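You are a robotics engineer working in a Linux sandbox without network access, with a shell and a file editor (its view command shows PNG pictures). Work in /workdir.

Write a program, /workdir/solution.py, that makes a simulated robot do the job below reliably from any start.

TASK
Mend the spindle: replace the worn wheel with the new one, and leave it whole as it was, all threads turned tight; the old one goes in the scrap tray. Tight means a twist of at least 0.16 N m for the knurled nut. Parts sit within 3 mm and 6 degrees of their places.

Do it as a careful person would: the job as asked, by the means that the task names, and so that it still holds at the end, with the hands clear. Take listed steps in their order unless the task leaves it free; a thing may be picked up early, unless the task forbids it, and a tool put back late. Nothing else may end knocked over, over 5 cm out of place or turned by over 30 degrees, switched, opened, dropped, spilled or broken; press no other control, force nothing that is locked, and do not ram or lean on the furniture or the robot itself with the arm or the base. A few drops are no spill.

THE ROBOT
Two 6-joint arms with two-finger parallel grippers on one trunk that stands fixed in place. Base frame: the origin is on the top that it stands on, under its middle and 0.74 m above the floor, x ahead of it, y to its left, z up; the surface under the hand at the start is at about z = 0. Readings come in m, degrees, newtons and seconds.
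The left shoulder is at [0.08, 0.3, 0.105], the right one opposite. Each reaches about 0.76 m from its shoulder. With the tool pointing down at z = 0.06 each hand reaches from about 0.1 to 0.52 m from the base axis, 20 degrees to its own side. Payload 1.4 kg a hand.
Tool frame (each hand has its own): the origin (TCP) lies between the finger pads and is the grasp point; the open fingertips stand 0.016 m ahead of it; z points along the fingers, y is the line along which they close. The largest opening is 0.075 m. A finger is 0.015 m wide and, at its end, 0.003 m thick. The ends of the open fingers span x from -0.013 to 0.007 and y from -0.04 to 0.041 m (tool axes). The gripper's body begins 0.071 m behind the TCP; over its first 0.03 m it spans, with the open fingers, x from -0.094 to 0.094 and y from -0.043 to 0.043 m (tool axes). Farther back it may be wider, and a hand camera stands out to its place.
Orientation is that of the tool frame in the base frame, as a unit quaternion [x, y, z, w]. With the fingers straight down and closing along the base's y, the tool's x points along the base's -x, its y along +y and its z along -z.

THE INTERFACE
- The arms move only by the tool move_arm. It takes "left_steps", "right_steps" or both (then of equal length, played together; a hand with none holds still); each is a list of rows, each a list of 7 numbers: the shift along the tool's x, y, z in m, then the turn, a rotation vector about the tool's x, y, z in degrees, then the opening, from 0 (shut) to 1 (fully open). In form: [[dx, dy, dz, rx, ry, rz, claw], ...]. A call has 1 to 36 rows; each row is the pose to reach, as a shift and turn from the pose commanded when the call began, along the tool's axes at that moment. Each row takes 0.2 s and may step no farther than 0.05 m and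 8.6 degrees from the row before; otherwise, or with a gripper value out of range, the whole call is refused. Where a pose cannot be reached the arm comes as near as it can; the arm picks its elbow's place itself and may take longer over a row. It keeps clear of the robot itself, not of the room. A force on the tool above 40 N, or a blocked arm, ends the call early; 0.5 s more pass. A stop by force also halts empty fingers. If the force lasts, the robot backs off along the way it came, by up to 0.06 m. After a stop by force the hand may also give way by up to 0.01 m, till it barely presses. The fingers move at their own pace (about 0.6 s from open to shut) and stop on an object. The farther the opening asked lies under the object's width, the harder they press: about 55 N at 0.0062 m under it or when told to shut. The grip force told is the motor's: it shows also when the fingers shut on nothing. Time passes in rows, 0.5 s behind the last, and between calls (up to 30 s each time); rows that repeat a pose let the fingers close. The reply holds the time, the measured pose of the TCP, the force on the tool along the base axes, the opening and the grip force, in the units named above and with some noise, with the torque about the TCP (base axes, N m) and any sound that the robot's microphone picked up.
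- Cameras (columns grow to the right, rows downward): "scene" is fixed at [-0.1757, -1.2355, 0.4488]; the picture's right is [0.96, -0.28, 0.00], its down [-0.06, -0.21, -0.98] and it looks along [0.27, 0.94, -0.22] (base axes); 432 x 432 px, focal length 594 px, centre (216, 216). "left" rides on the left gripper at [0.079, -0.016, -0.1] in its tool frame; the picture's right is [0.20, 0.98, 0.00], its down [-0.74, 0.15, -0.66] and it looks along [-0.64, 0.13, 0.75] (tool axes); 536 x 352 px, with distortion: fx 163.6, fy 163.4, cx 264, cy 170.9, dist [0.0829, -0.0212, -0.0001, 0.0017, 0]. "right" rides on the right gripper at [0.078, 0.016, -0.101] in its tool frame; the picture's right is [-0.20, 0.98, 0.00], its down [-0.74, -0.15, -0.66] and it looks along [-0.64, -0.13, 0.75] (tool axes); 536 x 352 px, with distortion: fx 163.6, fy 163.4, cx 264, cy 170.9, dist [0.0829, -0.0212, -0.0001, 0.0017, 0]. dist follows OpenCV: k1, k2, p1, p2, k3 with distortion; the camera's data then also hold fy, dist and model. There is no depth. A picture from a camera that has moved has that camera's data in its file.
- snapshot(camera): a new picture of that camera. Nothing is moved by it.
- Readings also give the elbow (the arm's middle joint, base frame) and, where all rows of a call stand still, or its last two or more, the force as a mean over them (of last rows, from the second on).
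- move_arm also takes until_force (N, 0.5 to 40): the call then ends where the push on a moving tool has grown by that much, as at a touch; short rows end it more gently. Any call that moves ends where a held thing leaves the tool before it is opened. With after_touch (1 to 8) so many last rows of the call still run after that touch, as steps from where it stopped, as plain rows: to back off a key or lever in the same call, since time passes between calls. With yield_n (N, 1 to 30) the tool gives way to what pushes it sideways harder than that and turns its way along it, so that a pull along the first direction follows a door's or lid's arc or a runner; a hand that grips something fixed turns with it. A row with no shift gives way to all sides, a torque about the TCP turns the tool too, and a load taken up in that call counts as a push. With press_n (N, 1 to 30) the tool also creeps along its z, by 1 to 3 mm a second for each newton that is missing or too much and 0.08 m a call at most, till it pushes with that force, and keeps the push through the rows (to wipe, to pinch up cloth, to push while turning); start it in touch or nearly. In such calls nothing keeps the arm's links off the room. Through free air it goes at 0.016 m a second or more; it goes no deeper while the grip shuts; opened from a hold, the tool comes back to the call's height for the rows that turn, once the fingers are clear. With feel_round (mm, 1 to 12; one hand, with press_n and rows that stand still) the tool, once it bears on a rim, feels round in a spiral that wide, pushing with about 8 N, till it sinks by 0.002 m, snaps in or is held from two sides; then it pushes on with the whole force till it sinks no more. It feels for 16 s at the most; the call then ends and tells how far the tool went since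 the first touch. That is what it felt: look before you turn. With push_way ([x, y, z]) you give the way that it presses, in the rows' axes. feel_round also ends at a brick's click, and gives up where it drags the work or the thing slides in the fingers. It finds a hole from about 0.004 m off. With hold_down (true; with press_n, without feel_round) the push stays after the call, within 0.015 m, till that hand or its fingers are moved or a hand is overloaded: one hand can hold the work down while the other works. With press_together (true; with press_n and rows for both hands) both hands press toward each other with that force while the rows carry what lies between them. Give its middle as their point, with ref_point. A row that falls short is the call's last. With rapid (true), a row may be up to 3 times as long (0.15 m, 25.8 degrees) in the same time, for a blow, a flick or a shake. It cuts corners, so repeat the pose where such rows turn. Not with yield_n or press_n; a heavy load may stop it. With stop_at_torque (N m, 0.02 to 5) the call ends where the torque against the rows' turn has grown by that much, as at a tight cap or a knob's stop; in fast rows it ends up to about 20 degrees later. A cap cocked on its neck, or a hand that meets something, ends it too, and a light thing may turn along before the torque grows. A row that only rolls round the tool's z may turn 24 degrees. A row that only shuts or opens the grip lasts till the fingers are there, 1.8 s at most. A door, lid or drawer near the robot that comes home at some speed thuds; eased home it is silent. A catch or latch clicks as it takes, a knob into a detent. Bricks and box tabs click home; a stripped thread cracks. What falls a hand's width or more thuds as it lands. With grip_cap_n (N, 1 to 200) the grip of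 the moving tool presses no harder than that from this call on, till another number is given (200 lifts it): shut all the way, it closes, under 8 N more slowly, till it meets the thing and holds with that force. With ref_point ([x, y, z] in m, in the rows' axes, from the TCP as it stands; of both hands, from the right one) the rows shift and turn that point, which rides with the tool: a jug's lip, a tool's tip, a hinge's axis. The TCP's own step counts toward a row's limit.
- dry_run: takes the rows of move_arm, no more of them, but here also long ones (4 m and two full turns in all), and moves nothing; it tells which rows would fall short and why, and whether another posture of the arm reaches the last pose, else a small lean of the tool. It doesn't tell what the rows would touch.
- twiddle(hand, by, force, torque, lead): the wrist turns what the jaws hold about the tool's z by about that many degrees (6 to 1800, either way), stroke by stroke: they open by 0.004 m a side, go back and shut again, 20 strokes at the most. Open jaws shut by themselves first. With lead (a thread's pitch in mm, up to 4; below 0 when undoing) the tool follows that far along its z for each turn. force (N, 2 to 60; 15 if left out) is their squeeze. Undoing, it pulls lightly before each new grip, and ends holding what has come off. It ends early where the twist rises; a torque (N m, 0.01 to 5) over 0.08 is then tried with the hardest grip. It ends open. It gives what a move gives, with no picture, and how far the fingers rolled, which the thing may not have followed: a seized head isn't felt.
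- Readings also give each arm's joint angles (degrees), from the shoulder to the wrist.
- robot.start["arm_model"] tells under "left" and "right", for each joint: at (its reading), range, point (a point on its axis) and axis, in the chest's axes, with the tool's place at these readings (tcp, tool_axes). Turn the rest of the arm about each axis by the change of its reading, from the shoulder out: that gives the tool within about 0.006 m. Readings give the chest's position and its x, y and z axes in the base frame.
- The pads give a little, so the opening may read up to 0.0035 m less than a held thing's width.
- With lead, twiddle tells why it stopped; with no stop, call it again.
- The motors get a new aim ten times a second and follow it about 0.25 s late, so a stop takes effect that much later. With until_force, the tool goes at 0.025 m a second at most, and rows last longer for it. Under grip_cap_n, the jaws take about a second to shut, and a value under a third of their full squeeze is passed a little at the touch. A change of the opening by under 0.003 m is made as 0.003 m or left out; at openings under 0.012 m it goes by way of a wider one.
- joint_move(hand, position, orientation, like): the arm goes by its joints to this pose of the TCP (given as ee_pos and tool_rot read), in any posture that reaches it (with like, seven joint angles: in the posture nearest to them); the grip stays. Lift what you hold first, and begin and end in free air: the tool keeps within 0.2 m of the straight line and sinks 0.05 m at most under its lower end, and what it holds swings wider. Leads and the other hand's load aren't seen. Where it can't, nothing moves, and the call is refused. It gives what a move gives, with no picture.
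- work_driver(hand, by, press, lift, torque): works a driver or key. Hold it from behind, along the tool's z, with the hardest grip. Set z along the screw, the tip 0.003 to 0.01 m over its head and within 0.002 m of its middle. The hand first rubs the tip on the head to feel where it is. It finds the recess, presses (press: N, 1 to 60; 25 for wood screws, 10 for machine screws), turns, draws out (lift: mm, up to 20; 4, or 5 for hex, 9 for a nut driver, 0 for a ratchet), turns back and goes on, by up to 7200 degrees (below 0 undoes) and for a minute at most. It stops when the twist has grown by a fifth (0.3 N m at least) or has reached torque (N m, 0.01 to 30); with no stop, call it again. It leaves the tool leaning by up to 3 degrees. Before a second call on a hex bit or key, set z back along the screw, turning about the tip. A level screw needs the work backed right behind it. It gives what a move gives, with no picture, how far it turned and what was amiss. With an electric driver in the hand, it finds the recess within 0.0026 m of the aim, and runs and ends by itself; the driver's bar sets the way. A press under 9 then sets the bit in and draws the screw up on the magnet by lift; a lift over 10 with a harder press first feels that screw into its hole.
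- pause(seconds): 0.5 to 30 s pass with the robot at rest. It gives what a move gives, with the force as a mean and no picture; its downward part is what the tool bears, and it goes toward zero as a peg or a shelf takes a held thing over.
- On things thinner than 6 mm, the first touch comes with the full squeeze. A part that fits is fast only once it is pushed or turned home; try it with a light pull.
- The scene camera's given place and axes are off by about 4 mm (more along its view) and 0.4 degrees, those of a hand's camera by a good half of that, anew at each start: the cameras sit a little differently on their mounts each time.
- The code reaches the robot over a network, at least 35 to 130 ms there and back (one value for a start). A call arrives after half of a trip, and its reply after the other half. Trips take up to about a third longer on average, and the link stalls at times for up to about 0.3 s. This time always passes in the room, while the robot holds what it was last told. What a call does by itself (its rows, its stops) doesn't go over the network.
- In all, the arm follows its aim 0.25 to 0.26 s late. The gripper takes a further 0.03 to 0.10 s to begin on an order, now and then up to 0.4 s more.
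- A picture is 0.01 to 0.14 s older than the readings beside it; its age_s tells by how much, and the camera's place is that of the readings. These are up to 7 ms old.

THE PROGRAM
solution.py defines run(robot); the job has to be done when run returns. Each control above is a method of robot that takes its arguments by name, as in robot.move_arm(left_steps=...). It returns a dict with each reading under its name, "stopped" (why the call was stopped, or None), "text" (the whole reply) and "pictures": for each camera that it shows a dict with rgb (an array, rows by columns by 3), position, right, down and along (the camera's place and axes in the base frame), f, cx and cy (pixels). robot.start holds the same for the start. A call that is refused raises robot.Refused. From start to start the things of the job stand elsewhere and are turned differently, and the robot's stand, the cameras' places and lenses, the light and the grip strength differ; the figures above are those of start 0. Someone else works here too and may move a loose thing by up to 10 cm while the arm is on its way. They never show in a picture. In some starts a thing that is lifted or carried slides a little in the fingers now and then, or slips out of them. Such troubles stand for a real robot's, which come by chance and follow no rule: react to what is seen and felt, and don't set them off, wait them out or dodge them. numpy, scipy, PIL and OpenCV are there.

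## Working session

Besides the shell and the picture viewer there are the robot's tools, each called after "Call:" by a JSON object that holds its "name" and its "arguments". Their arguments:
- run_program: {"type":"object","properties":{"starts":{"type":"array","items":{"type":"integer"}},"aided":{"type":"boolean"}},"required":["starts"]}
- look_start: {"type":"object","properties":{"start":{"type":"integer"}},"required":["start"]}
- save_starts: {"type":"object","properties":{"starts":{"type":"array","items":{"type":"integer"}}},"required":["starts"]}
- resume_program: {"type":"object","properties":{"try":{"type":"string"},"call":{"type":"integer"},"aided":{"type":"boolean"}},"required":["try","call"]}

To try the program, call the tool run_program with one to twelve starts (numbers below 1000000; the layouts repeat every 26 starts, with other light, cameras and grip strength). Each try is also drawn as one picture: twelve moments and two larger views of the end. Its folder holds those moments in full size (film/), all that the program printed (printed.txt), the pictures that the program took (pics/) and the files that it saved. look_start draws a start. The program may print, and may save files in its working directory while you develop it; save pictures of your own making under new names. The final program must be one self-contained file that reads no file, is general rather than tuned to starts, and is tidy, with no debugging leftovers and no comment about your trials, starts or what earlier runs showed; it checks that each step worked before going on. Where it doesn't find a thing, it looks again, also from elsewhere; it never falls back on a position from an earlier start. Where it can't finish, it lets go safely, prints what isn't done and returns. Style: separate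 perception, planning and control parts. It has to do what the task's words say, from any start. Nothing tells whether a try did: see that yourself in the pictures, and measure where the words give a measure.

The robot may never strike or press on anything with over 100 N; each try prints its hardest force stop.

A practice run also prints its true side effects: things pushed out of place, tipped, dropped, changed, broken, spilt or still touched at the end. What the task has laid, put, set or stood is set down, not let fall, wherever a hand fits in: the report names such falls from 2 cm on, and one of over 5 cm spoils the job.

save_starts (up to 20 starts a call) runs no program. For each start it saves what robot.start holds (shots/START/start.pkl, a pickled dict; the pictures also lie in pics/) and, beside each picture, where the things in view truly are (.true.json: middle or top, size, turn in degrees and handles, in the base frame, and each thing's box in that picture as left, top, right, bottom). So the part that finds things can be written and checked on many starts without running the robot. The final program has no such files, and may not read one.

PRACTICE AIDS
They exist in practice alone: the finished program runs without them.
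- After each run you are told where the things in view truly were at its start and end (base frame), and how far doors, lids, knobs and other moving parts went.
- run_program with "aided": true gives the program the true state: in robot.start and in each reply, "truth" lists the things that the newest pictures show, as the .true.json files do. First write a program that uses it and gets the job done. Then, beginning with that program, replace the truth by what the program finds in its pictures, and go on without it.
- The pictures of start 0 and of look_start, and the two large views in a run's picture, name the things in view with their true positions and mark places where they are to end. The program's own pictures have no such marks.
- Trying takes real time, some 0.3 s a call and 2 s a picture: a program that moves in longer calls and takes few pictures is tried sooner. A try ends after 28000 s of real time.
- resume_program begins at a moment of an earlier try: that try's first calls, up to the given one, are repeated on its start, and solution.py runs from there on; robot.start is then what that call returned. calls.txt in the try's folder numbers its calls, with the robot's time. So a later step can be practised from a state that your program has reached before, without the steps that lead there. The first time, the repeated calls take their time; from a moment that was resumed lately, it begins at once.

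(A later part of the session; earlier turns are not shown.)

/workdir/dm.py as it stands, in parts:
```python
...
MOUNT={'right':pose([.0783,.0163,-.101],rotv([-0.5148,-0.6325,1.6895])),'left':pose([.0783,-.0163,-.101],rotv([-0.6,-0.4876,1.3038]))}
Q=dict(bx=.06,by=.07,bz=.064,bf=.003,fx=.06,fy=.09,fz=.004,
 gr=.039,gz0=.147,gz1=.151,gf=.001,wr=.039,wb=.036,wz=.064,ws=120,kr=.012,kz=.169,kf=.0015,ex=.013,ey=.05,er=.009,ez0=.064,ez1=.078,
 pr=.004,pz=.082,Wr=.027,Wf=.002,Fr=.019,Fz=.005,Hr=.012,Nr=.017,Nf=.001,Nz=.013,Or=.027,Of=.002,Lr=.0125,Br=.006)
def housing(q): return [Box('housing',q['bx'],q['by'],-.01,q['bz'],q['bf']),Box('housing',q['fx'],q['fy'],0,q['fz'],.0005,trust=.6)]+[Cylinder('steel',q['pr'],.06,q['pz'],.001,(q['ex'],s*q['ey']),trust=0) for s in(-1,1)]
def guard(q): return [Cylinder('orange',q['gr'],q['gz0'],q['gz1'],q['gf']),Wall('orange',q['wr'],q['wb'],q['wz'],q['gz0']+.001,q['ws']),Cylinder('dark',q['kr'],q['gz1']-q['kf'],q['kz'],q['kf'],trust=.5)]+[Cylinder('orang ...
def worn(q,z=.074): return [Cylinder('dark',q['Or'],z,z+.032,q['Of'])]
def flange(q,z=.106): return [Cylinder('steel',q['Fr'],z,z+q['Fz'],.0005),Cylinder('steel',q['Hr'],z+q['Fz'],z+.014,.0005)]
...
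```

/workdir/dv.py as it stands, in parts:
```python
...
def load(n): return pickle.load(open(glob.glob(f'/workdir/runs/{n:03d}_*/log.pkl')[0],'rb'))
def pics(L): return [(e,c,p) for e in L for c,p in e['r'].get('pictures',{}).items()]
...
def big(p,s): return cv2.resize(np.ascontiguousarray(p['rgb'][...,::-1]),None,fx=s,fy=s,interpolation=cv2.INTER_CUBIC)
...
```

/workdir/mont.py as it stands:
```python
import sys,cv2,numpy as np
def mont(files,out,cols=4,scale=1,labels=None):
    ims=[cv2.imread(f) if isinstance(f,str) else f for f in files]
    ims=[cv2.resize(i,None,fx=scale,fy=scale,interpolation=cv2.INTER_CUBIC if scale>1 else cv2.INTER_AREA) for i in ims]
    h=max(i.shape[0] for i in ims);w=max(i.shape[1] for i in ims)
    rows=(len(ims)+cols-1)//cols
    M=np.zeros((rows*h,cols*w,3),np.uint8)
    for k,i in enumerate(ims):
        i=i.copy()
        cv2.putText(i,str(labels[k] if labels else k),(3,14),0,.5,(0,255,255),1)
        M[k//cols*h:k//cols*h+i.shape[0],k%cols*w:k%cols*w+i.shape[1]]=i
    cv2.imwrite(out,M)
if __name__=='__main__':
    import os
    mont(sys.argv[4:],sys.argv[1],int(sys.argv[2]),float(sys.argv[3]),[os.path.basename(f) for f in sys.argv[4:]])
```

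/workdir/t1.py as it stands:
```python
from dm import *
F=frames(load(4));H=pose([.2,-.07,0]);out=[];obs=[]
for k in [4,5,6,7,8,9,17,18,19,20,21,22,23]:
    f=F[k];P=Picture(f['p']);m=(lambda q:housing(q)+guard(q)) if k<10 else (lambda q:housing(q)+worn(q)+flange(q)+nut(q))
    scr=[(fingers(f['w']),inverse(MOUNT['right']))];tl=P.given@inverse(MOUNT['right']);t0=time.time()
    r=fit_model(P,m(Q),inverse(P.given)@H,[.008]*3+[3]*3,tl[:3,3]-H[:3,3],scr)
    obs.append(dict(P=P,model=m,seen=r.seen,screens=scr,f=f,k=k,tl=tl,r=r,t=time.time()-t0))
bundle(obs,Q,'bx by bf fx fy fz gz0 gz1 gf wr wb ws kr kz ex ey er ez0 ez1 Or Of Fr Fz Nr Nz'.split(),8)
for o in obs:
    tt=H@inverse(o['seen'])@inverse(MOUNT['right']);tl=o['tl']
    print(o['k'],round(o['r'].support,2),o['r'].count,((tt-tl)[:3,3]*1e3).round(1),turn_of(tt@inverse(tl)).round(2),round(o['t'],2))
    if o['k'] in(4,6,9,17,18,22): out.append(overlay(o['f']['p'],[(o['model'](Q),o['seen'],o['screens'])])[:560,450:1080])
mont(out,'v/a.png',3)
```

Call:
{"name": "run_program", "arguments": {"starts": [0,7,25,16], "aided": true}}

```text
start 0: the program ran to its end; ended at 34 s after 38 calls; force stops 0; side effects: none; picture: runs/006_start0/film.png
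truly, at the start (base frame, m): new wheel middle [0.228, -0.289, 0.016], turned 14.0 degrees; wheel guard middle [0.2, -0.17, 0.117], turned -90.0 degrees; knurled nut middle [0.2, -0.17, 0.127], turned -90.0 degrees; worn wheel middle [0.2, -0.17, 0.09], turned -90.0 degrees; leaflet middle [0.391, -0.245, 0.133], turned -85.0 degrees; lid knob middle [0.15, 0.42, 0.01], turned -90.0 degrees; tumbler lid middle [0.22, 0.565, 0.011], turned -90.0 degrees; scrap tray middle [0.136, 0.083, 0.015], turned -90.0 degrees; guide pillar middle [0.099, -0.695, 0.053], turned -90.0 degrees; guide pillar middle [0.051, -0.695, 0.053], turned -90.0 degrees; die spring middle [0.245, -0.765, 0.015], turned -90.0 degrees; spring board middle [0.035, 0.525, 0.01], turned -90.0 degrees
truly, at the end (base frame, m): new wheel middle [0.228, -0.289, 0.016], turned 14.0 degrees; wheel guard middle [0.2, -0.17, 0.117], turned -90.0 degrees; knurled nut middle [0.2, -0.17, 0.127], turned -90.0 degrees; worn wheel middle [0.2, -0.17, 0.09], turned -90.0 degrees; scrap top [0.136, 0.083, 0.004], turned -90.0 degrees; scrap tray middle [0.136, 0.083, 0.015], turned -90.0 degrees; guide pillar middle [0.099, -0.695, 0.053], turned -90.0 degrees; guide pillar middle [0.051, -0.695, 0.053], turned -90.0 degrees; lid knob middle [0.15, 0.42, 0.01], turned -90.0 degrees; die bush middle [0.18, -0.75, 0.011], turned -90.0 degrees; white tool block middle [0.075, -0.77, 0.013], turned -90.0 degrees; leaflet middle [0.391, -0.245, 0.133], turned -85.0 degrees; die spring middle [0.245, -0.765, 0.015], turned -90.0 degrees; spring board middle [0.035, 0.525, 0.01], turned -90.0 degrees
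.7] F [-0.5, -0.6, -0.1] T [-0.03, 0.0, -0.01] w 0.075 0.1 q [8.3, -24.2, 0.0, 103.9, 80.5, 89.8, -0.8] None []
[0, 0, 1] t 18.1 cmd [ 0.2   -0.17   0.212] err mm [  40.4 -103.5   -3.6] deg [ -0.1  -0.  -33.7] F [0.3, -1.3, -0.2] T [0.02, 0.0, 0.0] w 0.075 0.1 q [8.4, -24.2, 0.0, 103.7, 80.5, 89.8, -0.8] None []
[0, 0, 1] t 19.0 cmd [ 0.2   -0.17   0.213] err mm [  40.  -103.1   -3.3] deg [ -0.2   0.1 -33.6] F [-0.3, -0.6, -2.0] T [0.02, 0.01, 0.02] w 0.075 0.0 q [8.5, -24.2, 0.0, 103.4, 80.8, 89.8, -0.7] None []
[0, 0, -1] t 19.8 cmd [ 0.2   -0.17   0.212] err mm [  40.  -103.5   -2.3] deg [ -0.    0.1 -33.7] F [-0.6, -0.2, -0.6] T [-0.04, 0.01, 0.01] w 0.075 0.0 q [8.3, -24.2, 0.0, 103.4, 80.8, 89.7, -0.8] None []
[0, 0, -1] t 20.7 cmd [ 0.2   -0.17   0.211] err mm [  40.2 -103.1   -1.5] deg [ -0.1  -0.  -33.7] F [-0.1, -0.2, 0.7] T [-0.01, 0.0, 0.0] w 0.075 0.0 q [8.5, -24.2, 0.0, 103.5, 80.7, 89.8, -0.7] None []
go t 22.5 cmd [ 0.24 -0.3   0.24] err mm [ -39.1 -104.    -4.3] deg [ -0.   -0.4 -33.4] F [0.4, 0.3, -1.1] T [-0.01, -0.03, 0.01] w 0.075 0.1 q [-36.8, -23.3, 0.0, 96.4, 86.5, 88.8, -3.1] None []
go t 24.4 cmd [ 0.1873 -0.4273  0.24  ] err mm [-99.8 -51.1  -4.7] deg [  0.3  -0.1 -33.3] F [0.5, 1.1, -1.8] T [-0.03, 0.01, -0.03] w 0.075 0.0 q [-81.8, -21.7, 0.0, 95.5, 86.5, 88.5, -3.3] None []
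go t 26.0 cmd [0.3767 0.2963 0.22  ] err mm [ 0.7 -0.3 -0.7] deg [-0.2  0.3 -0.2] F [-0.9, 0.0, -0.1] T [0.02, 0.03, -0.02] w 0.075 0.0 q [0.7, 0.0, 0.0, 83.5, 71.8, 90.1, 0.6] None []
go t 27.6 cmd [0.24 0.3  0.24] err mm [ 2.8  1.1 -0.5] deg [-0.  -0.4  0.2] F [-0.5, -0.8, -0.8] T [-0.01, -0.02, 0.03] w 0.075 0.0 q [-0.3, -21.4, 0.0, 94.4, 86.7, 90.0, -0.1] None []
go t 29.7 cmd [0.1873 0.1727 0.24  ] err mm [-0.5  1.8 -0.8] deg [0.  0.1 0.4] F [-0.9, -0.2, -2.4] T [-0.02, -0.04, 0.05] w 0.075 0.0 q [44.6, -21.8, 0.0, 94.6, 87.4, 89.9, 0.0] None []
go t 31.3 cmd [0.1066 0.1261 0.24  ] err mm [-0.6  1.9 -0.6] deg [ 0.  -0.1  0.1] F [0.5, 0.0, -0.1] T [-0.02, -0.01, -0.07] w 0.075 0.0 q [75.0, -21.9, 0.0, 94.5, 87.4, 90.1, 0.0] None []
go t 32.5 cmd [0.24 0.3  0.24] err mm [-120.7 -157.8   -1.8] deg [ -0.4  -0.4 -68. ] F [-0.4, -1.2, -1.1] T [-0.07, -0.02, -0.01] w 0.075 0.0 q [69.4, -24.3, 0.0, 96.2, 87.6, 90.4, 1.4] None []
go t 33.6 cmd [0.1873 0.4273 0.24  ] err mm [ -58.8 -278.3   -2.7] deg [  -0.3   -0.7 -109. ] F [0.0, -2.0, 1.8] T [0.04, 0.04, 0.02] w 0.075 0.2 q [65.5, -25.0, 0.0, 96.8, 87.6, 90.4, 1.6] None []
38.37850308418274 1798070753.8529158

start 7: the program ran to its end; ended at 32 s after 38 calls; force stops 0; side effects: none; picture: runs/006_start7/film.png
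truly, at the start (base frame, m): new wheel middle [0.168, -0.435, 0.016], turned -25.0 degrees; wheel flange middle [0.2, -0.17, 0.113], turned -90.0 degrees; wheel guard middle [0.2, -0.17, 0.117], turned -90.0 degrees; knurled nut middle [0.2, -0.17, 0.127], turned -90.0 degrees; worn wheel middle [0.2, -0.17, 0.09], turned -90.0 degrees; scrap top [0.215, 0.075, 0.004], turned -51.0 degrees; leaflet middle [0.459, -0.083, 0.133], turned -93.0 degrees; scrap tray middle [0.215, 0.075, 0.015], turned -51.0 degrees; tumbler lid middle [0.22, 0.565, 0.011], turned -90.0 degrees
truly, at the end (base frame, m): new wheel middle [0.168, -0.435, 0.016], turned -25.0 degrees; wheel guard middle [0.2, -0.17, 0.117], turned -90.0 degrees; scrap top [0.215, 0.075, 0.004], turned -51.0 degrees; scrap tray middle [0.215, 0.075, 0.015], turned -51.0 degrees; guide pillar middle [0.099, -0.695, 0.053], turned -90.0 degrees; guide pillar middle [0.051, -0.695, 0.053], turned -90.0 degrees; die bush middle [0.18, -0.75, 0.011], turned -90.0 degrees; white tool block middle [0.075, -0.77, 0.013], turned -90.0 degrees; die spring middle [0.245, -0.765, 0.015], turned -90.0 degrees; leaflet middle [0.459, -0.083, 0.133], turned -93.0 degrees
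-33.4] F [-1.7, -1.1, -0.3] T [0.0, -0.03, 0.02] w 0.075 0.0 q [8.6, -24.6, 0.0, 104.1, 80.2, 89.8, -0.8] None []
[0, 0, 1] t 16.9 cmd [ 0.2   -0.17   0.212] err mm [  40.1 -103.    -3. ] deg [  0.1  -0.3 -33.4] F [-0.4, -0.8, -0.7] T [-0.01, 0.02, 0.0] w 0.075 0.0 q [8.6, -24.6, 0.0, 103.9, 80.4, 89.8, -0.8] None []
[0, 0, 1] t 17.7 cmd [ 0.2   -0.17   0.213] err mm [  40.3 -102.9   -3. ] deg [  0.1  -0.4 -33.5] F [-0.5, -0.2, -1.2] T [0.01, 0.01, 0.01] w 0.075 0.2 q [8.6, -24.5, 0.0, 103.5, 80.6, 89.8, -0.8] None []
[0, 0, -1] t 18.5 cmd [ 0.2   -0.17   0.212] err mm [  40.3 -102.9   -2. ] deg [  0.1  -0.4 -33.5] F [0.1, -0.1, -0.9] T [-0.04, -0.04, 0.01] w 0.075 0.0 q [8.6, -24.5, 0.0, 103.6, 80.6, 89.8, -0.8] None []
[0, 0, -1] t 19.3 cmd [ 0.2   -0.17   0.211] err mm [  40.3 -102.9   -1.1] deg [  0.1  -0.4 -33.5] F [-0.1, -0.2, -0.2] T [0.01, 0.01, 0.01] w 0.075 0.1 q [8.6, -24.5, 0.0, 103.6, 80.5, 89.8, -0.8] None []
go t 21.1 cmd [ 0.24 -0.3   0.24] err mm [ -37.9 -101.9   -2.8] deg [ -0.2  -0.3 -33.6] F [0.0, 0.3, -1.1] T [-0.02, -0.03, 0.0] w 0.075 0.0 q [-35.9, -23.2, 0.0, 95.9, 86.8, 89.2, -2.2] None []
go t 22.9 cmd [ 0.1873 -0.4273  0.24  ] err mm [-100.9  -50.8   -3. ] deg [  0.2  -0.1 -33.3] F [0.9, 0.5, -0.6] T [-0.02, 0.0, -0.02] w 0.075 0.0 q [-82.1, -21.7, 0.0, 95.1, 86.8, 88.6, -3.4] None []
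go t 24.4 cmd [0.3772 0.2969 0.22  ] err mm [-1.1 -0.7  0. ] deg [ 0.1  0.3 -0.1] F [-0.5, 1.1, -1.2] T [-0.03, 0.0, -0.03] w 0.075 0.0 q [0.8, -0.2, 0.0, 83.6, 71.9, 90.4, 0.6] None []
go t 26.0 cmd [0.24 0.3  0.24] err mm [ 1.1 -1.3  0.6] deg [-0.1 -0.3  0.1] F [0.0, 0.9, 1.2] T [0.0, -0.02, -0.01] w 0.075 0.1 q [0.4, -21.5, 0.0, 94.0, 87.2, 90.1, 0.4] None []
go t 28.1 cmd [0.1873 0.1727 0.24  ] err mm [-1.   0.3 -0.9] deg [-0.1  0.4  0.3] F [-0.4, 1.1, -1.7] T [-0.05, 0.01, 0.01] w 0.075 0.0 q [44.9, -21.6, 0.0, 94.4, 87.4, 89.9, 0.4] None []
go t 29.5 cmd [0.1066 0.1261 0.24  ] err mm [ 0.8  1.2 -2.4] deg [0.2 0.1 0.7] F [-0.7, 0.5, -0.6] T [0.05, 0.0, -0.01] w 0.075 0.1 q [74.7, -21.8, 0.0, 94.9, 87.1, 90.1, 0.3] None []
go t 30.6 cmd [0.24 0.3  0.24] err mm [-120.5 -159.7   -1.4] deg [ -0.2  -0.5 -67.9] F [-0.6, -1.0, -0.1] T [-0.02, -0.02, 0.0] w 0.075 0.1 q [69.8, -23.9, 0.0, 96.0, 87.5, 90.7, 1.7] None []
go t 31.6 cmd [0.1873 0.4273 0.24  ] err mm [ -50.3 -271.6   -3.6] deg [   0.    -0.7 -105.3] F [0.0, -1.0, -0.5] T [-0.01, 0.02, -0.01] w 0.075 0.1 q [62.2, -25.5, 0.0, 97.3, 87.6, 90.8, 1.8] None []
35.46466255187988 1798070753.8001568

start 25: the program ran to its end; ended at 30 s after 38 calls; force stops 0; side effects: none; picture: runs/006_start25/film.png
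truly, at the start (base frame, m): new wheel middle [0.107, 0.071, 0.016], turned -124.0 degrees; wheel flange middle [0.2, 0.08, 0.113], turned -90.0 degrees; wheel guard middle [0.2, 0.08, 0.117], turned -90.0 degrees; knurled nut middle [0.2, 0.08, 0.127], turned -90.0 degrees; worn wheel middle [0.2, 0.08, 0.09], turned -90.0 degrees; scrap top [0.332, 0.31, 0.004], turned -101.0 degrees; scrap tray middle [0.332, 0.31, 0.015], turned -101.0 degrees; leaflet middle [0.491, -0.033, 0.133], turned -91.0 degrees; die spring middle [0.245, -0.515, 0.015], turned -90.0 degrees
truly, at the end (base frame, m): new wheel middle [0.107, 0.071, 0.016], turned -124.0 degrees; wheel flange middle [0.2, 0.08, 0.113], turned -90.0 degrees; wheel guard middle [0.2, 0.08, 0.117], turned -90.0 degrees; knurled nut middle [0.2, 0.08, 0.127], turned -90.0 degrees; worn wheel middle [0.2, 0.08, 0.09], turned -90.0 degrees; lid knob middle [0.15, 0.67, 0.01], turned -90.0 degrees; bowl nut middle [0.035, 0.67, 0.014], turned -90.0 degrees; thick washer middle [0.035, 0.735, 0.017], turned -90.0 degrees; scrap tray middle [0.332, 0.31, 0.015], turned -101.0 degrees; leaflet middle [0.491, -0.033, 0.133], turned -91.0 degrees; coil spring middle [0.035, 0.78, 0.027], turned -90.0 degrees; spring board middle [0.035, 0.775, 0.01], turned -90.0 degrees; tumbler lid middle [0.22, 0.815, 0.011], turned -90.0 degrees
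, -0.03] w 0.0749 0.0 q [27.9, -11.3, 0.0, 95.7, 75.5, 90.1, -0.1] None []
[ 0.0782 -0.0162 -0.1012]
pause t 18.9 cmd [0.2  0.08 0.21] err mm [ 78.6 104.6  -3.2] deg [ 0.  -0.2 29.6] F [-1.0, -0.2, -0.2] T [-0.03, 0.0, 0.01] w 0.0749 0.0 q [27.9, -11.3, 0.0, 95.7, 75.5, 90.1, -0.1] None []
[ 0.0783 -0.0162 -0.1011]
[1, 0, 0] t 19.8 cmd [0.201 0.08  0.21 ] err mm [ 79.3 104.3  -3. ] deg [ 0.1 -0.2 29.7] F [-1.2, 0.0, 0.0] T [-0.02, 0.01, -0.06] w 0.0749 0.0 q [27.8, -11.0, 0.0, 95.4, 75.5, 90.1, -0.1] None []
[1, 0, 0] t 20.5 cmd [0.202 0.08  0.21 ] err mm [ 78.8 104.8  -2.8] deg [ 0.1 -0.2 29.8] F [-0.4, 0.0, -0.4] T [-0.01, 0.0, 0.02] w 0.0749 0.0 q [27.6, -11.0, 0.0, 95.3, 75.5, 90.1, -0.1] None []
[-1, 0, 0] t 21.3 cmd [0.201 0.08  0.21 ] err mm [ 79.6 104.1  -2.5] deg [-0.  -0.2 29.8] F [0.7, 0.9, -0.4] T [-0.01, -0.04, -0.01] w 0.0749 0.2 q [27.8, -11.0, 0.0, 95.3, 75.5, 90.2, 0.0] None []
[-1, 0, 0] t 22.0 cmd [0.2  0.08 0.21] err mm [ 80.5 103.9  -2.5] deg [-0.  -0.2 29.8] F [-0.8, 0.2, -1.2] T [-0.01, 0.01, -0.02] w 0.0749 0.0 q [27.8, -11.0, 0.0, 95.3, 75.5, 90.1, 0.1] None []
[0, 0, 1] t 22.8 cmd [0.2   0.08  0.211] err mm [ 80.8 103.8  -2.7] deg [-0.1 -0.3 30. ] F [-0.6, 0.1, -0.5] T [0.0, -0.01, 0.01] w 0.0749 0.0 q [27.8, -11.0, 0.0, 95.1, 75.5, 90.1, 0.2] None []
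[0, 0, 1] t 23.5 cmd [0.2   0.08  0.212] err mm [ 80.6 103.6  -2.4] deg [-0.1 -0.4 29.9] F [0.7, -0.3, -1.2] T [0.0, 0.0, 0.0] w 0.0749 0.0 q [27.9, -11.0, 0.0, 94.8, 75.7, 90.1, 0.2] None []
[0, 0, 1] t 24.3 cmd [0.2   0.08  0.213] err mm [ 81.  103.9  -1.9] deg [-0.3 -0.4 29.9] F [0.1, 0.1, -1.7] T [-0.04, -0.02, 0.01] w 0.0749 0.0 q [27.7, -10.9, 0.0, 94.5, 76.0, 90.1, 0.2] None []
[0, 0, -1] t 25.1 cmd [0.2   0.08  0.212] err mm [ 80.9 103.8  -1. ] deg [-0.3 -0.4 29.9] F [-0.2, -0.7, -0.2] T [-0.01, 0.0, 0.01] w 0.0749 0.0 q [27.8, -11.0, 0.0, 94.5, 75.9, 90.1, 0.2] None []
[0, 0, -1] t 25.8 cmd [0.2   0.08  0.211] err mm [ 81.2 103.   -0.4] deg [-0.4 -0.5 30. ] F [-0.6, 0.2, 0.6] T [0.01, 0.03, 0.01] w 0.0749 0.0 q [27.9, -10.9, 0.0, 94.6, 75.8, 90.2, 0.2] None []
go t 28.0 cmd [0.24 0.3  0.24] err mm [-34.6  93.6  -3. ] deg [ 0.  -0.3 29.9] F [-1.4, -0.7, -2.1] T [0.01, -0.03, 0.01] w 0.0749 0.1 q [-33.0, -23.4, 0.0, 96.1, 87.1, 89.0, -2.9] None []
go t 29.7 cmd [0.1873 0.4273 0.24  ] err mm [-91.3  48.6  -3.6] deg [-0.2 -0.2 29.7] F [-0.5, -0.5, 1.5] T [-0.03, -0.01, 0.01] w 0.0749 0.0 q [-79.0, -21.9, 0.0, 95.3, 86.7, 88.3, -4.0] None []
36.116504430770874 1798070753.4870687

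start 16: the program ran to its end; ended at 33 s after 38 calls; force stops 0; side effects: none; picture: runs/006_start16/film.png
truly, at the start (base frame, m): new wheel middle [0.151, -0.248, 0.016], turned 80.0 degrees; wheel flange middle [0.15, -0.02, 0.113], turned -90.0 degrees; wheel guard middle [0.15, -0.02, 0.117], turned -90.0 degrees; worn wheel middle [0.15, -0.02, 0.09], turned -90.0 degrees; scrap top [0.267, 0.262, 0.004], turned -51.0 degrees; scrap tray middle [0.267, 0.262, 0.015], turned -51.0 degrees; leaflet middle [0.361, -0.112, 0.133], turned -96.0 degrees; guide pillar middle [0.049, -0.545, 0.053], turned -90.0 degrees; white tool block middle [0.025, -0.62, 0.013], turned -90.0 degrees
truly, at the end (base frame, m): new wheel middle [0.151, -0.248, 0.016], turned 80.0 degrees; wheel flange middle [0.15, -0.02, 0.113], turned -90.0 degrees; wheel guard middle [0.15, -0.02, 0.117], turned -90.0 degrees; worn wheel middle [0.15, -0.02, 0.09], turned -90.0 degrees; scrap top [0.267, 0.262, 0.004], turned -51.0 degrees; guide pillar middle [0.049, -0.545, 0.053], turned -90.0 degrees; guide pillar middle [0.001, -0.545, 0.053], turned -90.0 degrees; punch middle [0.049, -0.59, 0.034], turned -90.0 degrees; punch middle [0.001, -0.59, 0.034], turned -90.0 degrees; die bush middle [0.13, -0.6, 0.011], turned -90.0 degrees; scrap tray middle [0.267, 0.262, 0.015], turned -51.0 degrees; white tool block middle [0.025, -0.62, 0.013], turned -90.0 degrees; die spring middle [0.195, -0.615, 0.015], turned -90.0 degrees; leaflet middle [0.361, -0.112, 0.133], turned -96.0 degrees
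 -87.4  -2.1] deg [ -0.3  -0.3 -29.9] F [0.0, 0.0, -0.6] T [0.0, 0.01, -0.01] w 0.0749 0.1 q [43.1, -3.5, 0.0, 88.5, 75.1, 90.7, 0.6] None []
[0, 0, 1] t 18.0 cmd [ 0.15  -0.02   0.212] err mm [117.7 -87.4  -2.7] deg [ -0.3  -0.3 -29.9] F [0.6, -0.1, -1.4] T [0.0, 0.01, 0.02] w 0.0749 0.1 q [43.1, -3.5, 0.0, 88.3, 75.2, 90.7, 0.6] None []
[0, 0, 1] t 18.8 cmd [ 0.15  -0.02   0.213] err mm [118.3 -86.8  -1.9] deg [ -0.   -0.5 -29.9] F [-1.9, -1.0, -1.0] T [0.01, -0.06, 0.01] w 0.0749 0.0 q [43.1, -3.4, 0.0, 87.9, 75.3, 90.7, 0.6] None []
[0, 0, -1] t 19.6 cmd [ 0.15  -0.02   0.212] err mm [118.2 -86.7  -0.9] deg [ -0.   -0.5 -29.9] F [0.3, -0.1, 0.7] T [0.0, -0.01, 0.0] w 0.0749 0.0 q [43.2, -3.4, 0.0, 87.9, 75.3, 90.7, 0.7] None []
[0, 0, -1] t 20.4 cmd [ 0.15  -0.02   0.211] err mm [118.3 -86.8  -0.8] deg [ -0.   -0.5 -29.9] F [1.5, 0.3, 0.9] T [0.0, -0.01, 0.0] w 0.0749 0.1 q [43.2, -3.4, 0.0, 88.1, 75.2, 90.7, 0.7] None []
go t 23.1 cmd [ 0.24 -0.3   0.24] err mm [-34.6 -92.3  -3.4] deg [ -0.   -0.  -29.9] F [0.0, -0.7, 1.3] T [0.03, 0.01, 0.0] w 0.0749 0.1 q [-32.7, -23.4, 0.0, 96.1, 87.3, 89.0, -2.6] None []
go t 24.9 cmd [ 0.1873 -0.4273  0.24  ] err mm [-89.8 -47.4  -4.3] deg [  0.4  -0.1 -29.5] F [0.6, 1.1, -0.4] T [0.05, -0.01, 0.01] w 0.0749 0.2 q [-78.5, -22.1, 0.0, 95.6, 86.7, 88.4, -3.7] None []
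go t 26.4 cmd [0.3725 0.2968 0.22  ] err mm [ 0.8 -0.4 -1. ] deg [-0.2  0.5 -0.2] F [0.7, 0.1, 1.0] T [-0.06, 0.01, 0.0] w 0.0749 0.1 q [0.6, -0.6, 0.0, 84.2, 71.9, 90.0, 0.4] None []
go t 28.0 cmd [0.24 0.3  0.24] err mm [ 2.7 -1.3  0. ] deg [ 0.  -0.5 -0.1] F [1.4, 1.8, 1.6] T [0.02, -0.02, -0.03] w 0.0749 0.1 q [0.5, -21.5, 0.0, 94.3, 86.6, 90.1, 0.3] None []
go t 29.4 cmd [0.1873 0.1727 0.24  ] err mm [32.9 73.2 -1.7] deg [-0.3 -0.2 26.3] F [1.2, 0.7, 1.0] T [-0.06, -0.04, 0.01] w 0.0749 0.0 q [18.4, -24.1, 0.0, 96.1, 87.6, 89.6, -0.3] None []
go t 30.9 cmd [0.1066 0.1261 0.24  ] err mm [60.2 44.7 -3.8] deg [ 0.2 -0.1 26.5] F [-0.2, 1.1, -1.3] T [0.03, -0.01, -0.03] w 0.0749 0.1 q [50.7, -24.2, 0.0, 96.6, 87.7, 90.8, 1.9] None []
go t 31.9 cmd [0.24 0.3  0.24] err mm [ -68.8 -119.7   -3. ] deg [ -0.2  -0.5 -44.9] F [-0.1, -0.5, 0.4] T [0.05, -0.03, -0.01] w 0.0749 0.2 q [47.4, -25.5, 0.0, 97.1, 87.8, 90.9, 2.3] None []
go t 32.7 cmd [0.1873 0.4273 0.24  ] err mm [ -11.2 -237.6   -4.6] deg [  0.1  -0.9 -86.3] F [-0.1, 0.1, 0.8] T [0.03, 0.04, 0.02] w 0.0749 0.1 q [43.9, -26.5, 0.0, 98.1, 87.7, 91.1, 2.4] None []
40.86946702003479 1798070754.4603488
```

```bash
cd /workdir; for s in 0 16; do grep -A1 -B1 pause runs/006_start$s/printed.txt | cut -c1-100; done; python3 -c "
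from dv import *
out=[]
for s in (0,25,16):
    P=pics(pickle.load(open(f'runs/006_start{s}/log.pkl','rb')));out+=[big(P[k][2],1) for k in (0,1,2)]
mont(out,'v/a.png',3,.9)
"
```

```text
go t 7.6 cmd [ 0.2  -0.17  0.21] err mm [  39.3 -103.8   -1.5] deg [  0.   -0.2 -33.3] F [-1.3, 1.6,
pause t 8.9 cmd [ 0.2  -0.17  0.21] err mm [  39.8 -104.2   -2.1] deg [ -0.1  -0.  -33.6] F [0.3, 0.
[ 0.0781  0.0146 -0.1009]
pause t 10.7 cmd [ 0.2  -0.17  0.21] err mm [  39.8 -104.3   -2.1] deg [ -0.1  -0.  -33.6] F [0.0, -
[ 0.0781  0.0147 -0.1009]
pause t 12.9 cmd [ 0.2  -0.17  0.21] err mm [  39.9 -104.3   -2.1] deg [ -0.1  -0.  -33.6] F [-0.3, 
[ 0.0782  0.0147 -0.1009]
go t 7.7 cmd [ 0.15 -0.02  0.21] err mm [115.7 -88.5  -2.5] deg [ -0.5  -0.2 -30.3] F [-2.0, -0.6, -
pause t 8.9 cmd [ 0.15 -0.02  0.21] err mm [115.7 -88.4  -2.5] deg [ -0.5  -0.2 -30.3] F [-1.2, -0.7
[ 0.0793  0.0159 -0.1016]
pause t 10.7 cmd [ 0.15 -0.02  0.21] err mm [115.7 -88.3  -2.5] deg [ -0.5  -0.2 -30.3] F [-0.8, 0.0
[ 0.0793  0.0157 -0.1017]
pause t 12.9 cmd [ 0.15 -0.02  0.21] err mm [115.8 -88.3  -2.4] deg [ -0.5  -0.2 -30.3] F [-2.2, -0.
[ 0.0794  0.0158 -0.1016]
```

View /workdir/v/a.png

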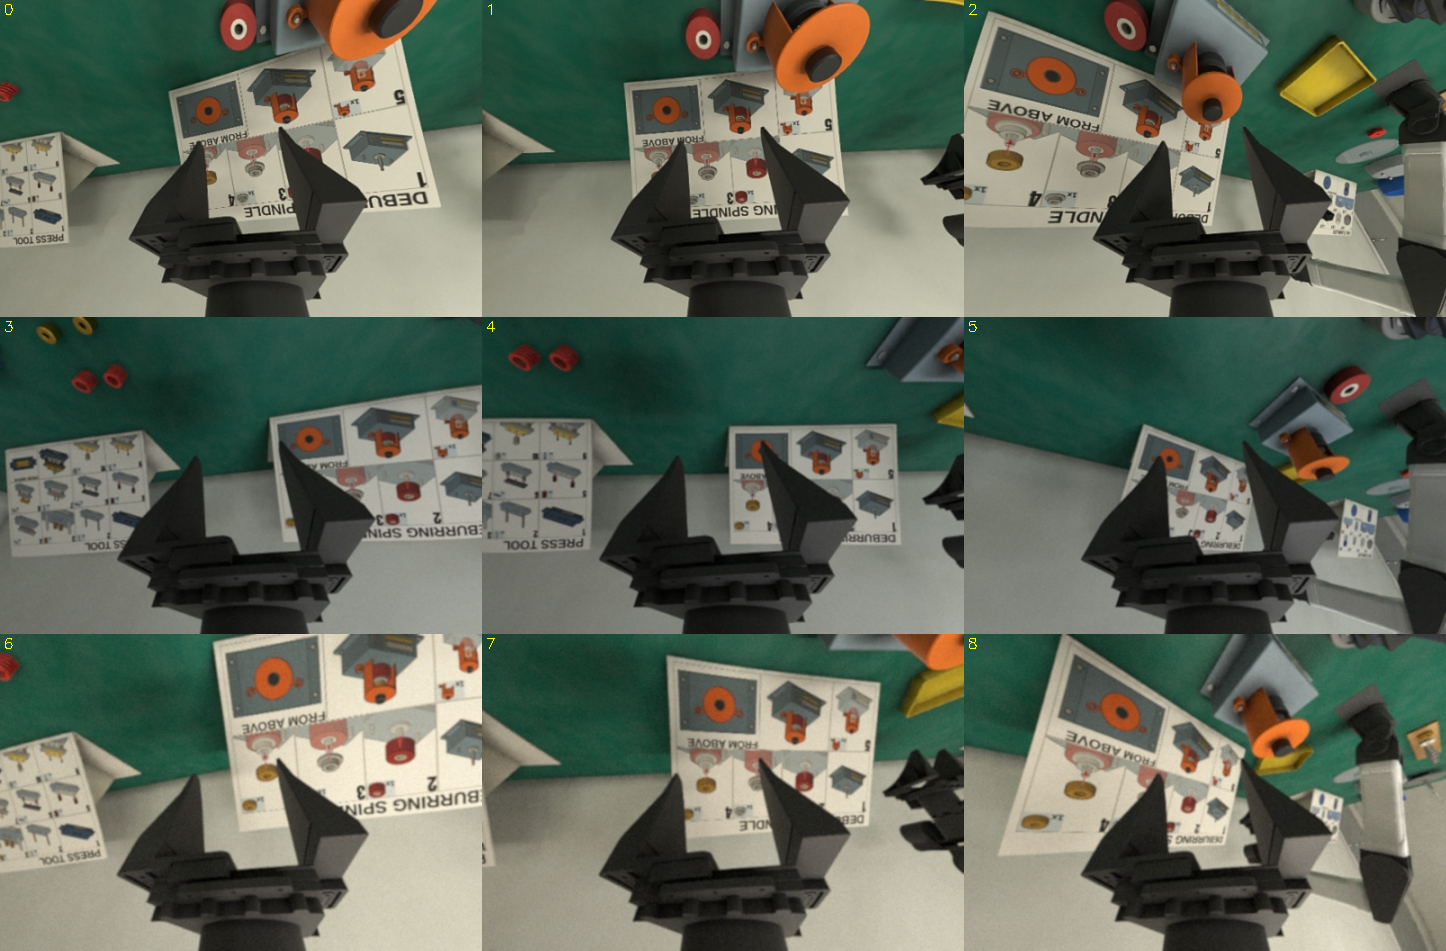

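```bash
cd /workdir; sed -i "s/q\['gz1'\]-q\['kf'\],q\['kz'\]/q['k0'],q['kz']/; s/kr=.012,/kr=.013,k0=.153,/; s/ex=.013/ex=.016/; s/ws=120/ws=122/; s/gz0=.147,gz1=.151/gz0=.146,gz1=.149/; s/fx=.06,fy=.09,/fx=.062,fy=.092,/; s/Cylinder('dark',q\['Or'\],z,z+.032,q\['Of'\])/Cylinder('dark',q['Or'],z,z+.032,q['Of'],trust=.2)/" dm.py
sed -i "s/bundle(obs,Q,'[^']*'/bundle(obs,Q,'bx bz bf fx fy fz gz0 gz1 gf wr wb wz ws kr k0 kz ex ey er ez0 ez1 Fr Fz Nr Nz'/" t1.py; python3 t1.py
```

```text
mad 0.16205905377864838 bx=60.14(0.03) bz=62.52(0.11) bf=1.68(0.16) fx=61.90(0.07) fy=91.93(0.07) fz=6.26(0.19) gz0=145.23(0.18) gz1=147.44(0.18) gf=-0.47(0.21) wr=38.55(0.04) wb=36.37(0.11) wz=62.16(0.19) ws=122.31(0.07) kr=12.83(0.07) k0=153.00(10.00) kz=168.80(0.17) ex=16.38(0.09) ey=50.05(0.06) er=9.01(0.04) ez0=63.77(0.25) ez1=77.60(0.28) Fr=18.72(0.04) Fz=3.39(0.10) Nr=16.73(0.03) Nz=12.82(0.06)
4 0.8 212 [-9.   0.4  0.3] [-0.03  0.88 -1.73] 0.11
5 0.86 234 [-8.9 -0.7 -1.9] [-0.41  0.91 -1.74] 0.11
6 0.66 262 [-7.8  3.  -0. ] [-0.18  0.58 -1.7 ] 0.11
7 0.9 268 [-8.1 -4.7 -2.7] [-1.06  0.72 -1.91] 0.11
8 0.82 225 [-10.2  -0.9  -2.7] [-0.45  1.21 -1.03] 0.13
9 0.75 223 [-10.3  -1.7  -2.9] [-0.45  1.19 -1.04] 0.17
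17 0.82 206 [-9.3 -2.1 -1.8] [-0.16  0.47 -1.83] 0.14
18 0.68 240 [-8.3  3.1 -1.6] [-0.32  0.25 -1.49] 0.11
19 0.91 253 [-8.1 -6.1 -2.4] [-0.5   0.53 -2.15] 0.1
20 0.84 200 [-9.5 -2.2 -5.6] [-0.32  1.87 -1.51] 0.09
21 0.74 215 [-10.6  -3.4  -5.2] [-0.23  0.93 -0.57] 0.1
22 0.75 196 [-9.2 -3.  -5.9] [-0.24  1.43 -1.23] 0.1
23 0.77 222 [-8.  -1.8 -2.3] [-0.19  0.2  -2.04] 0.1
```

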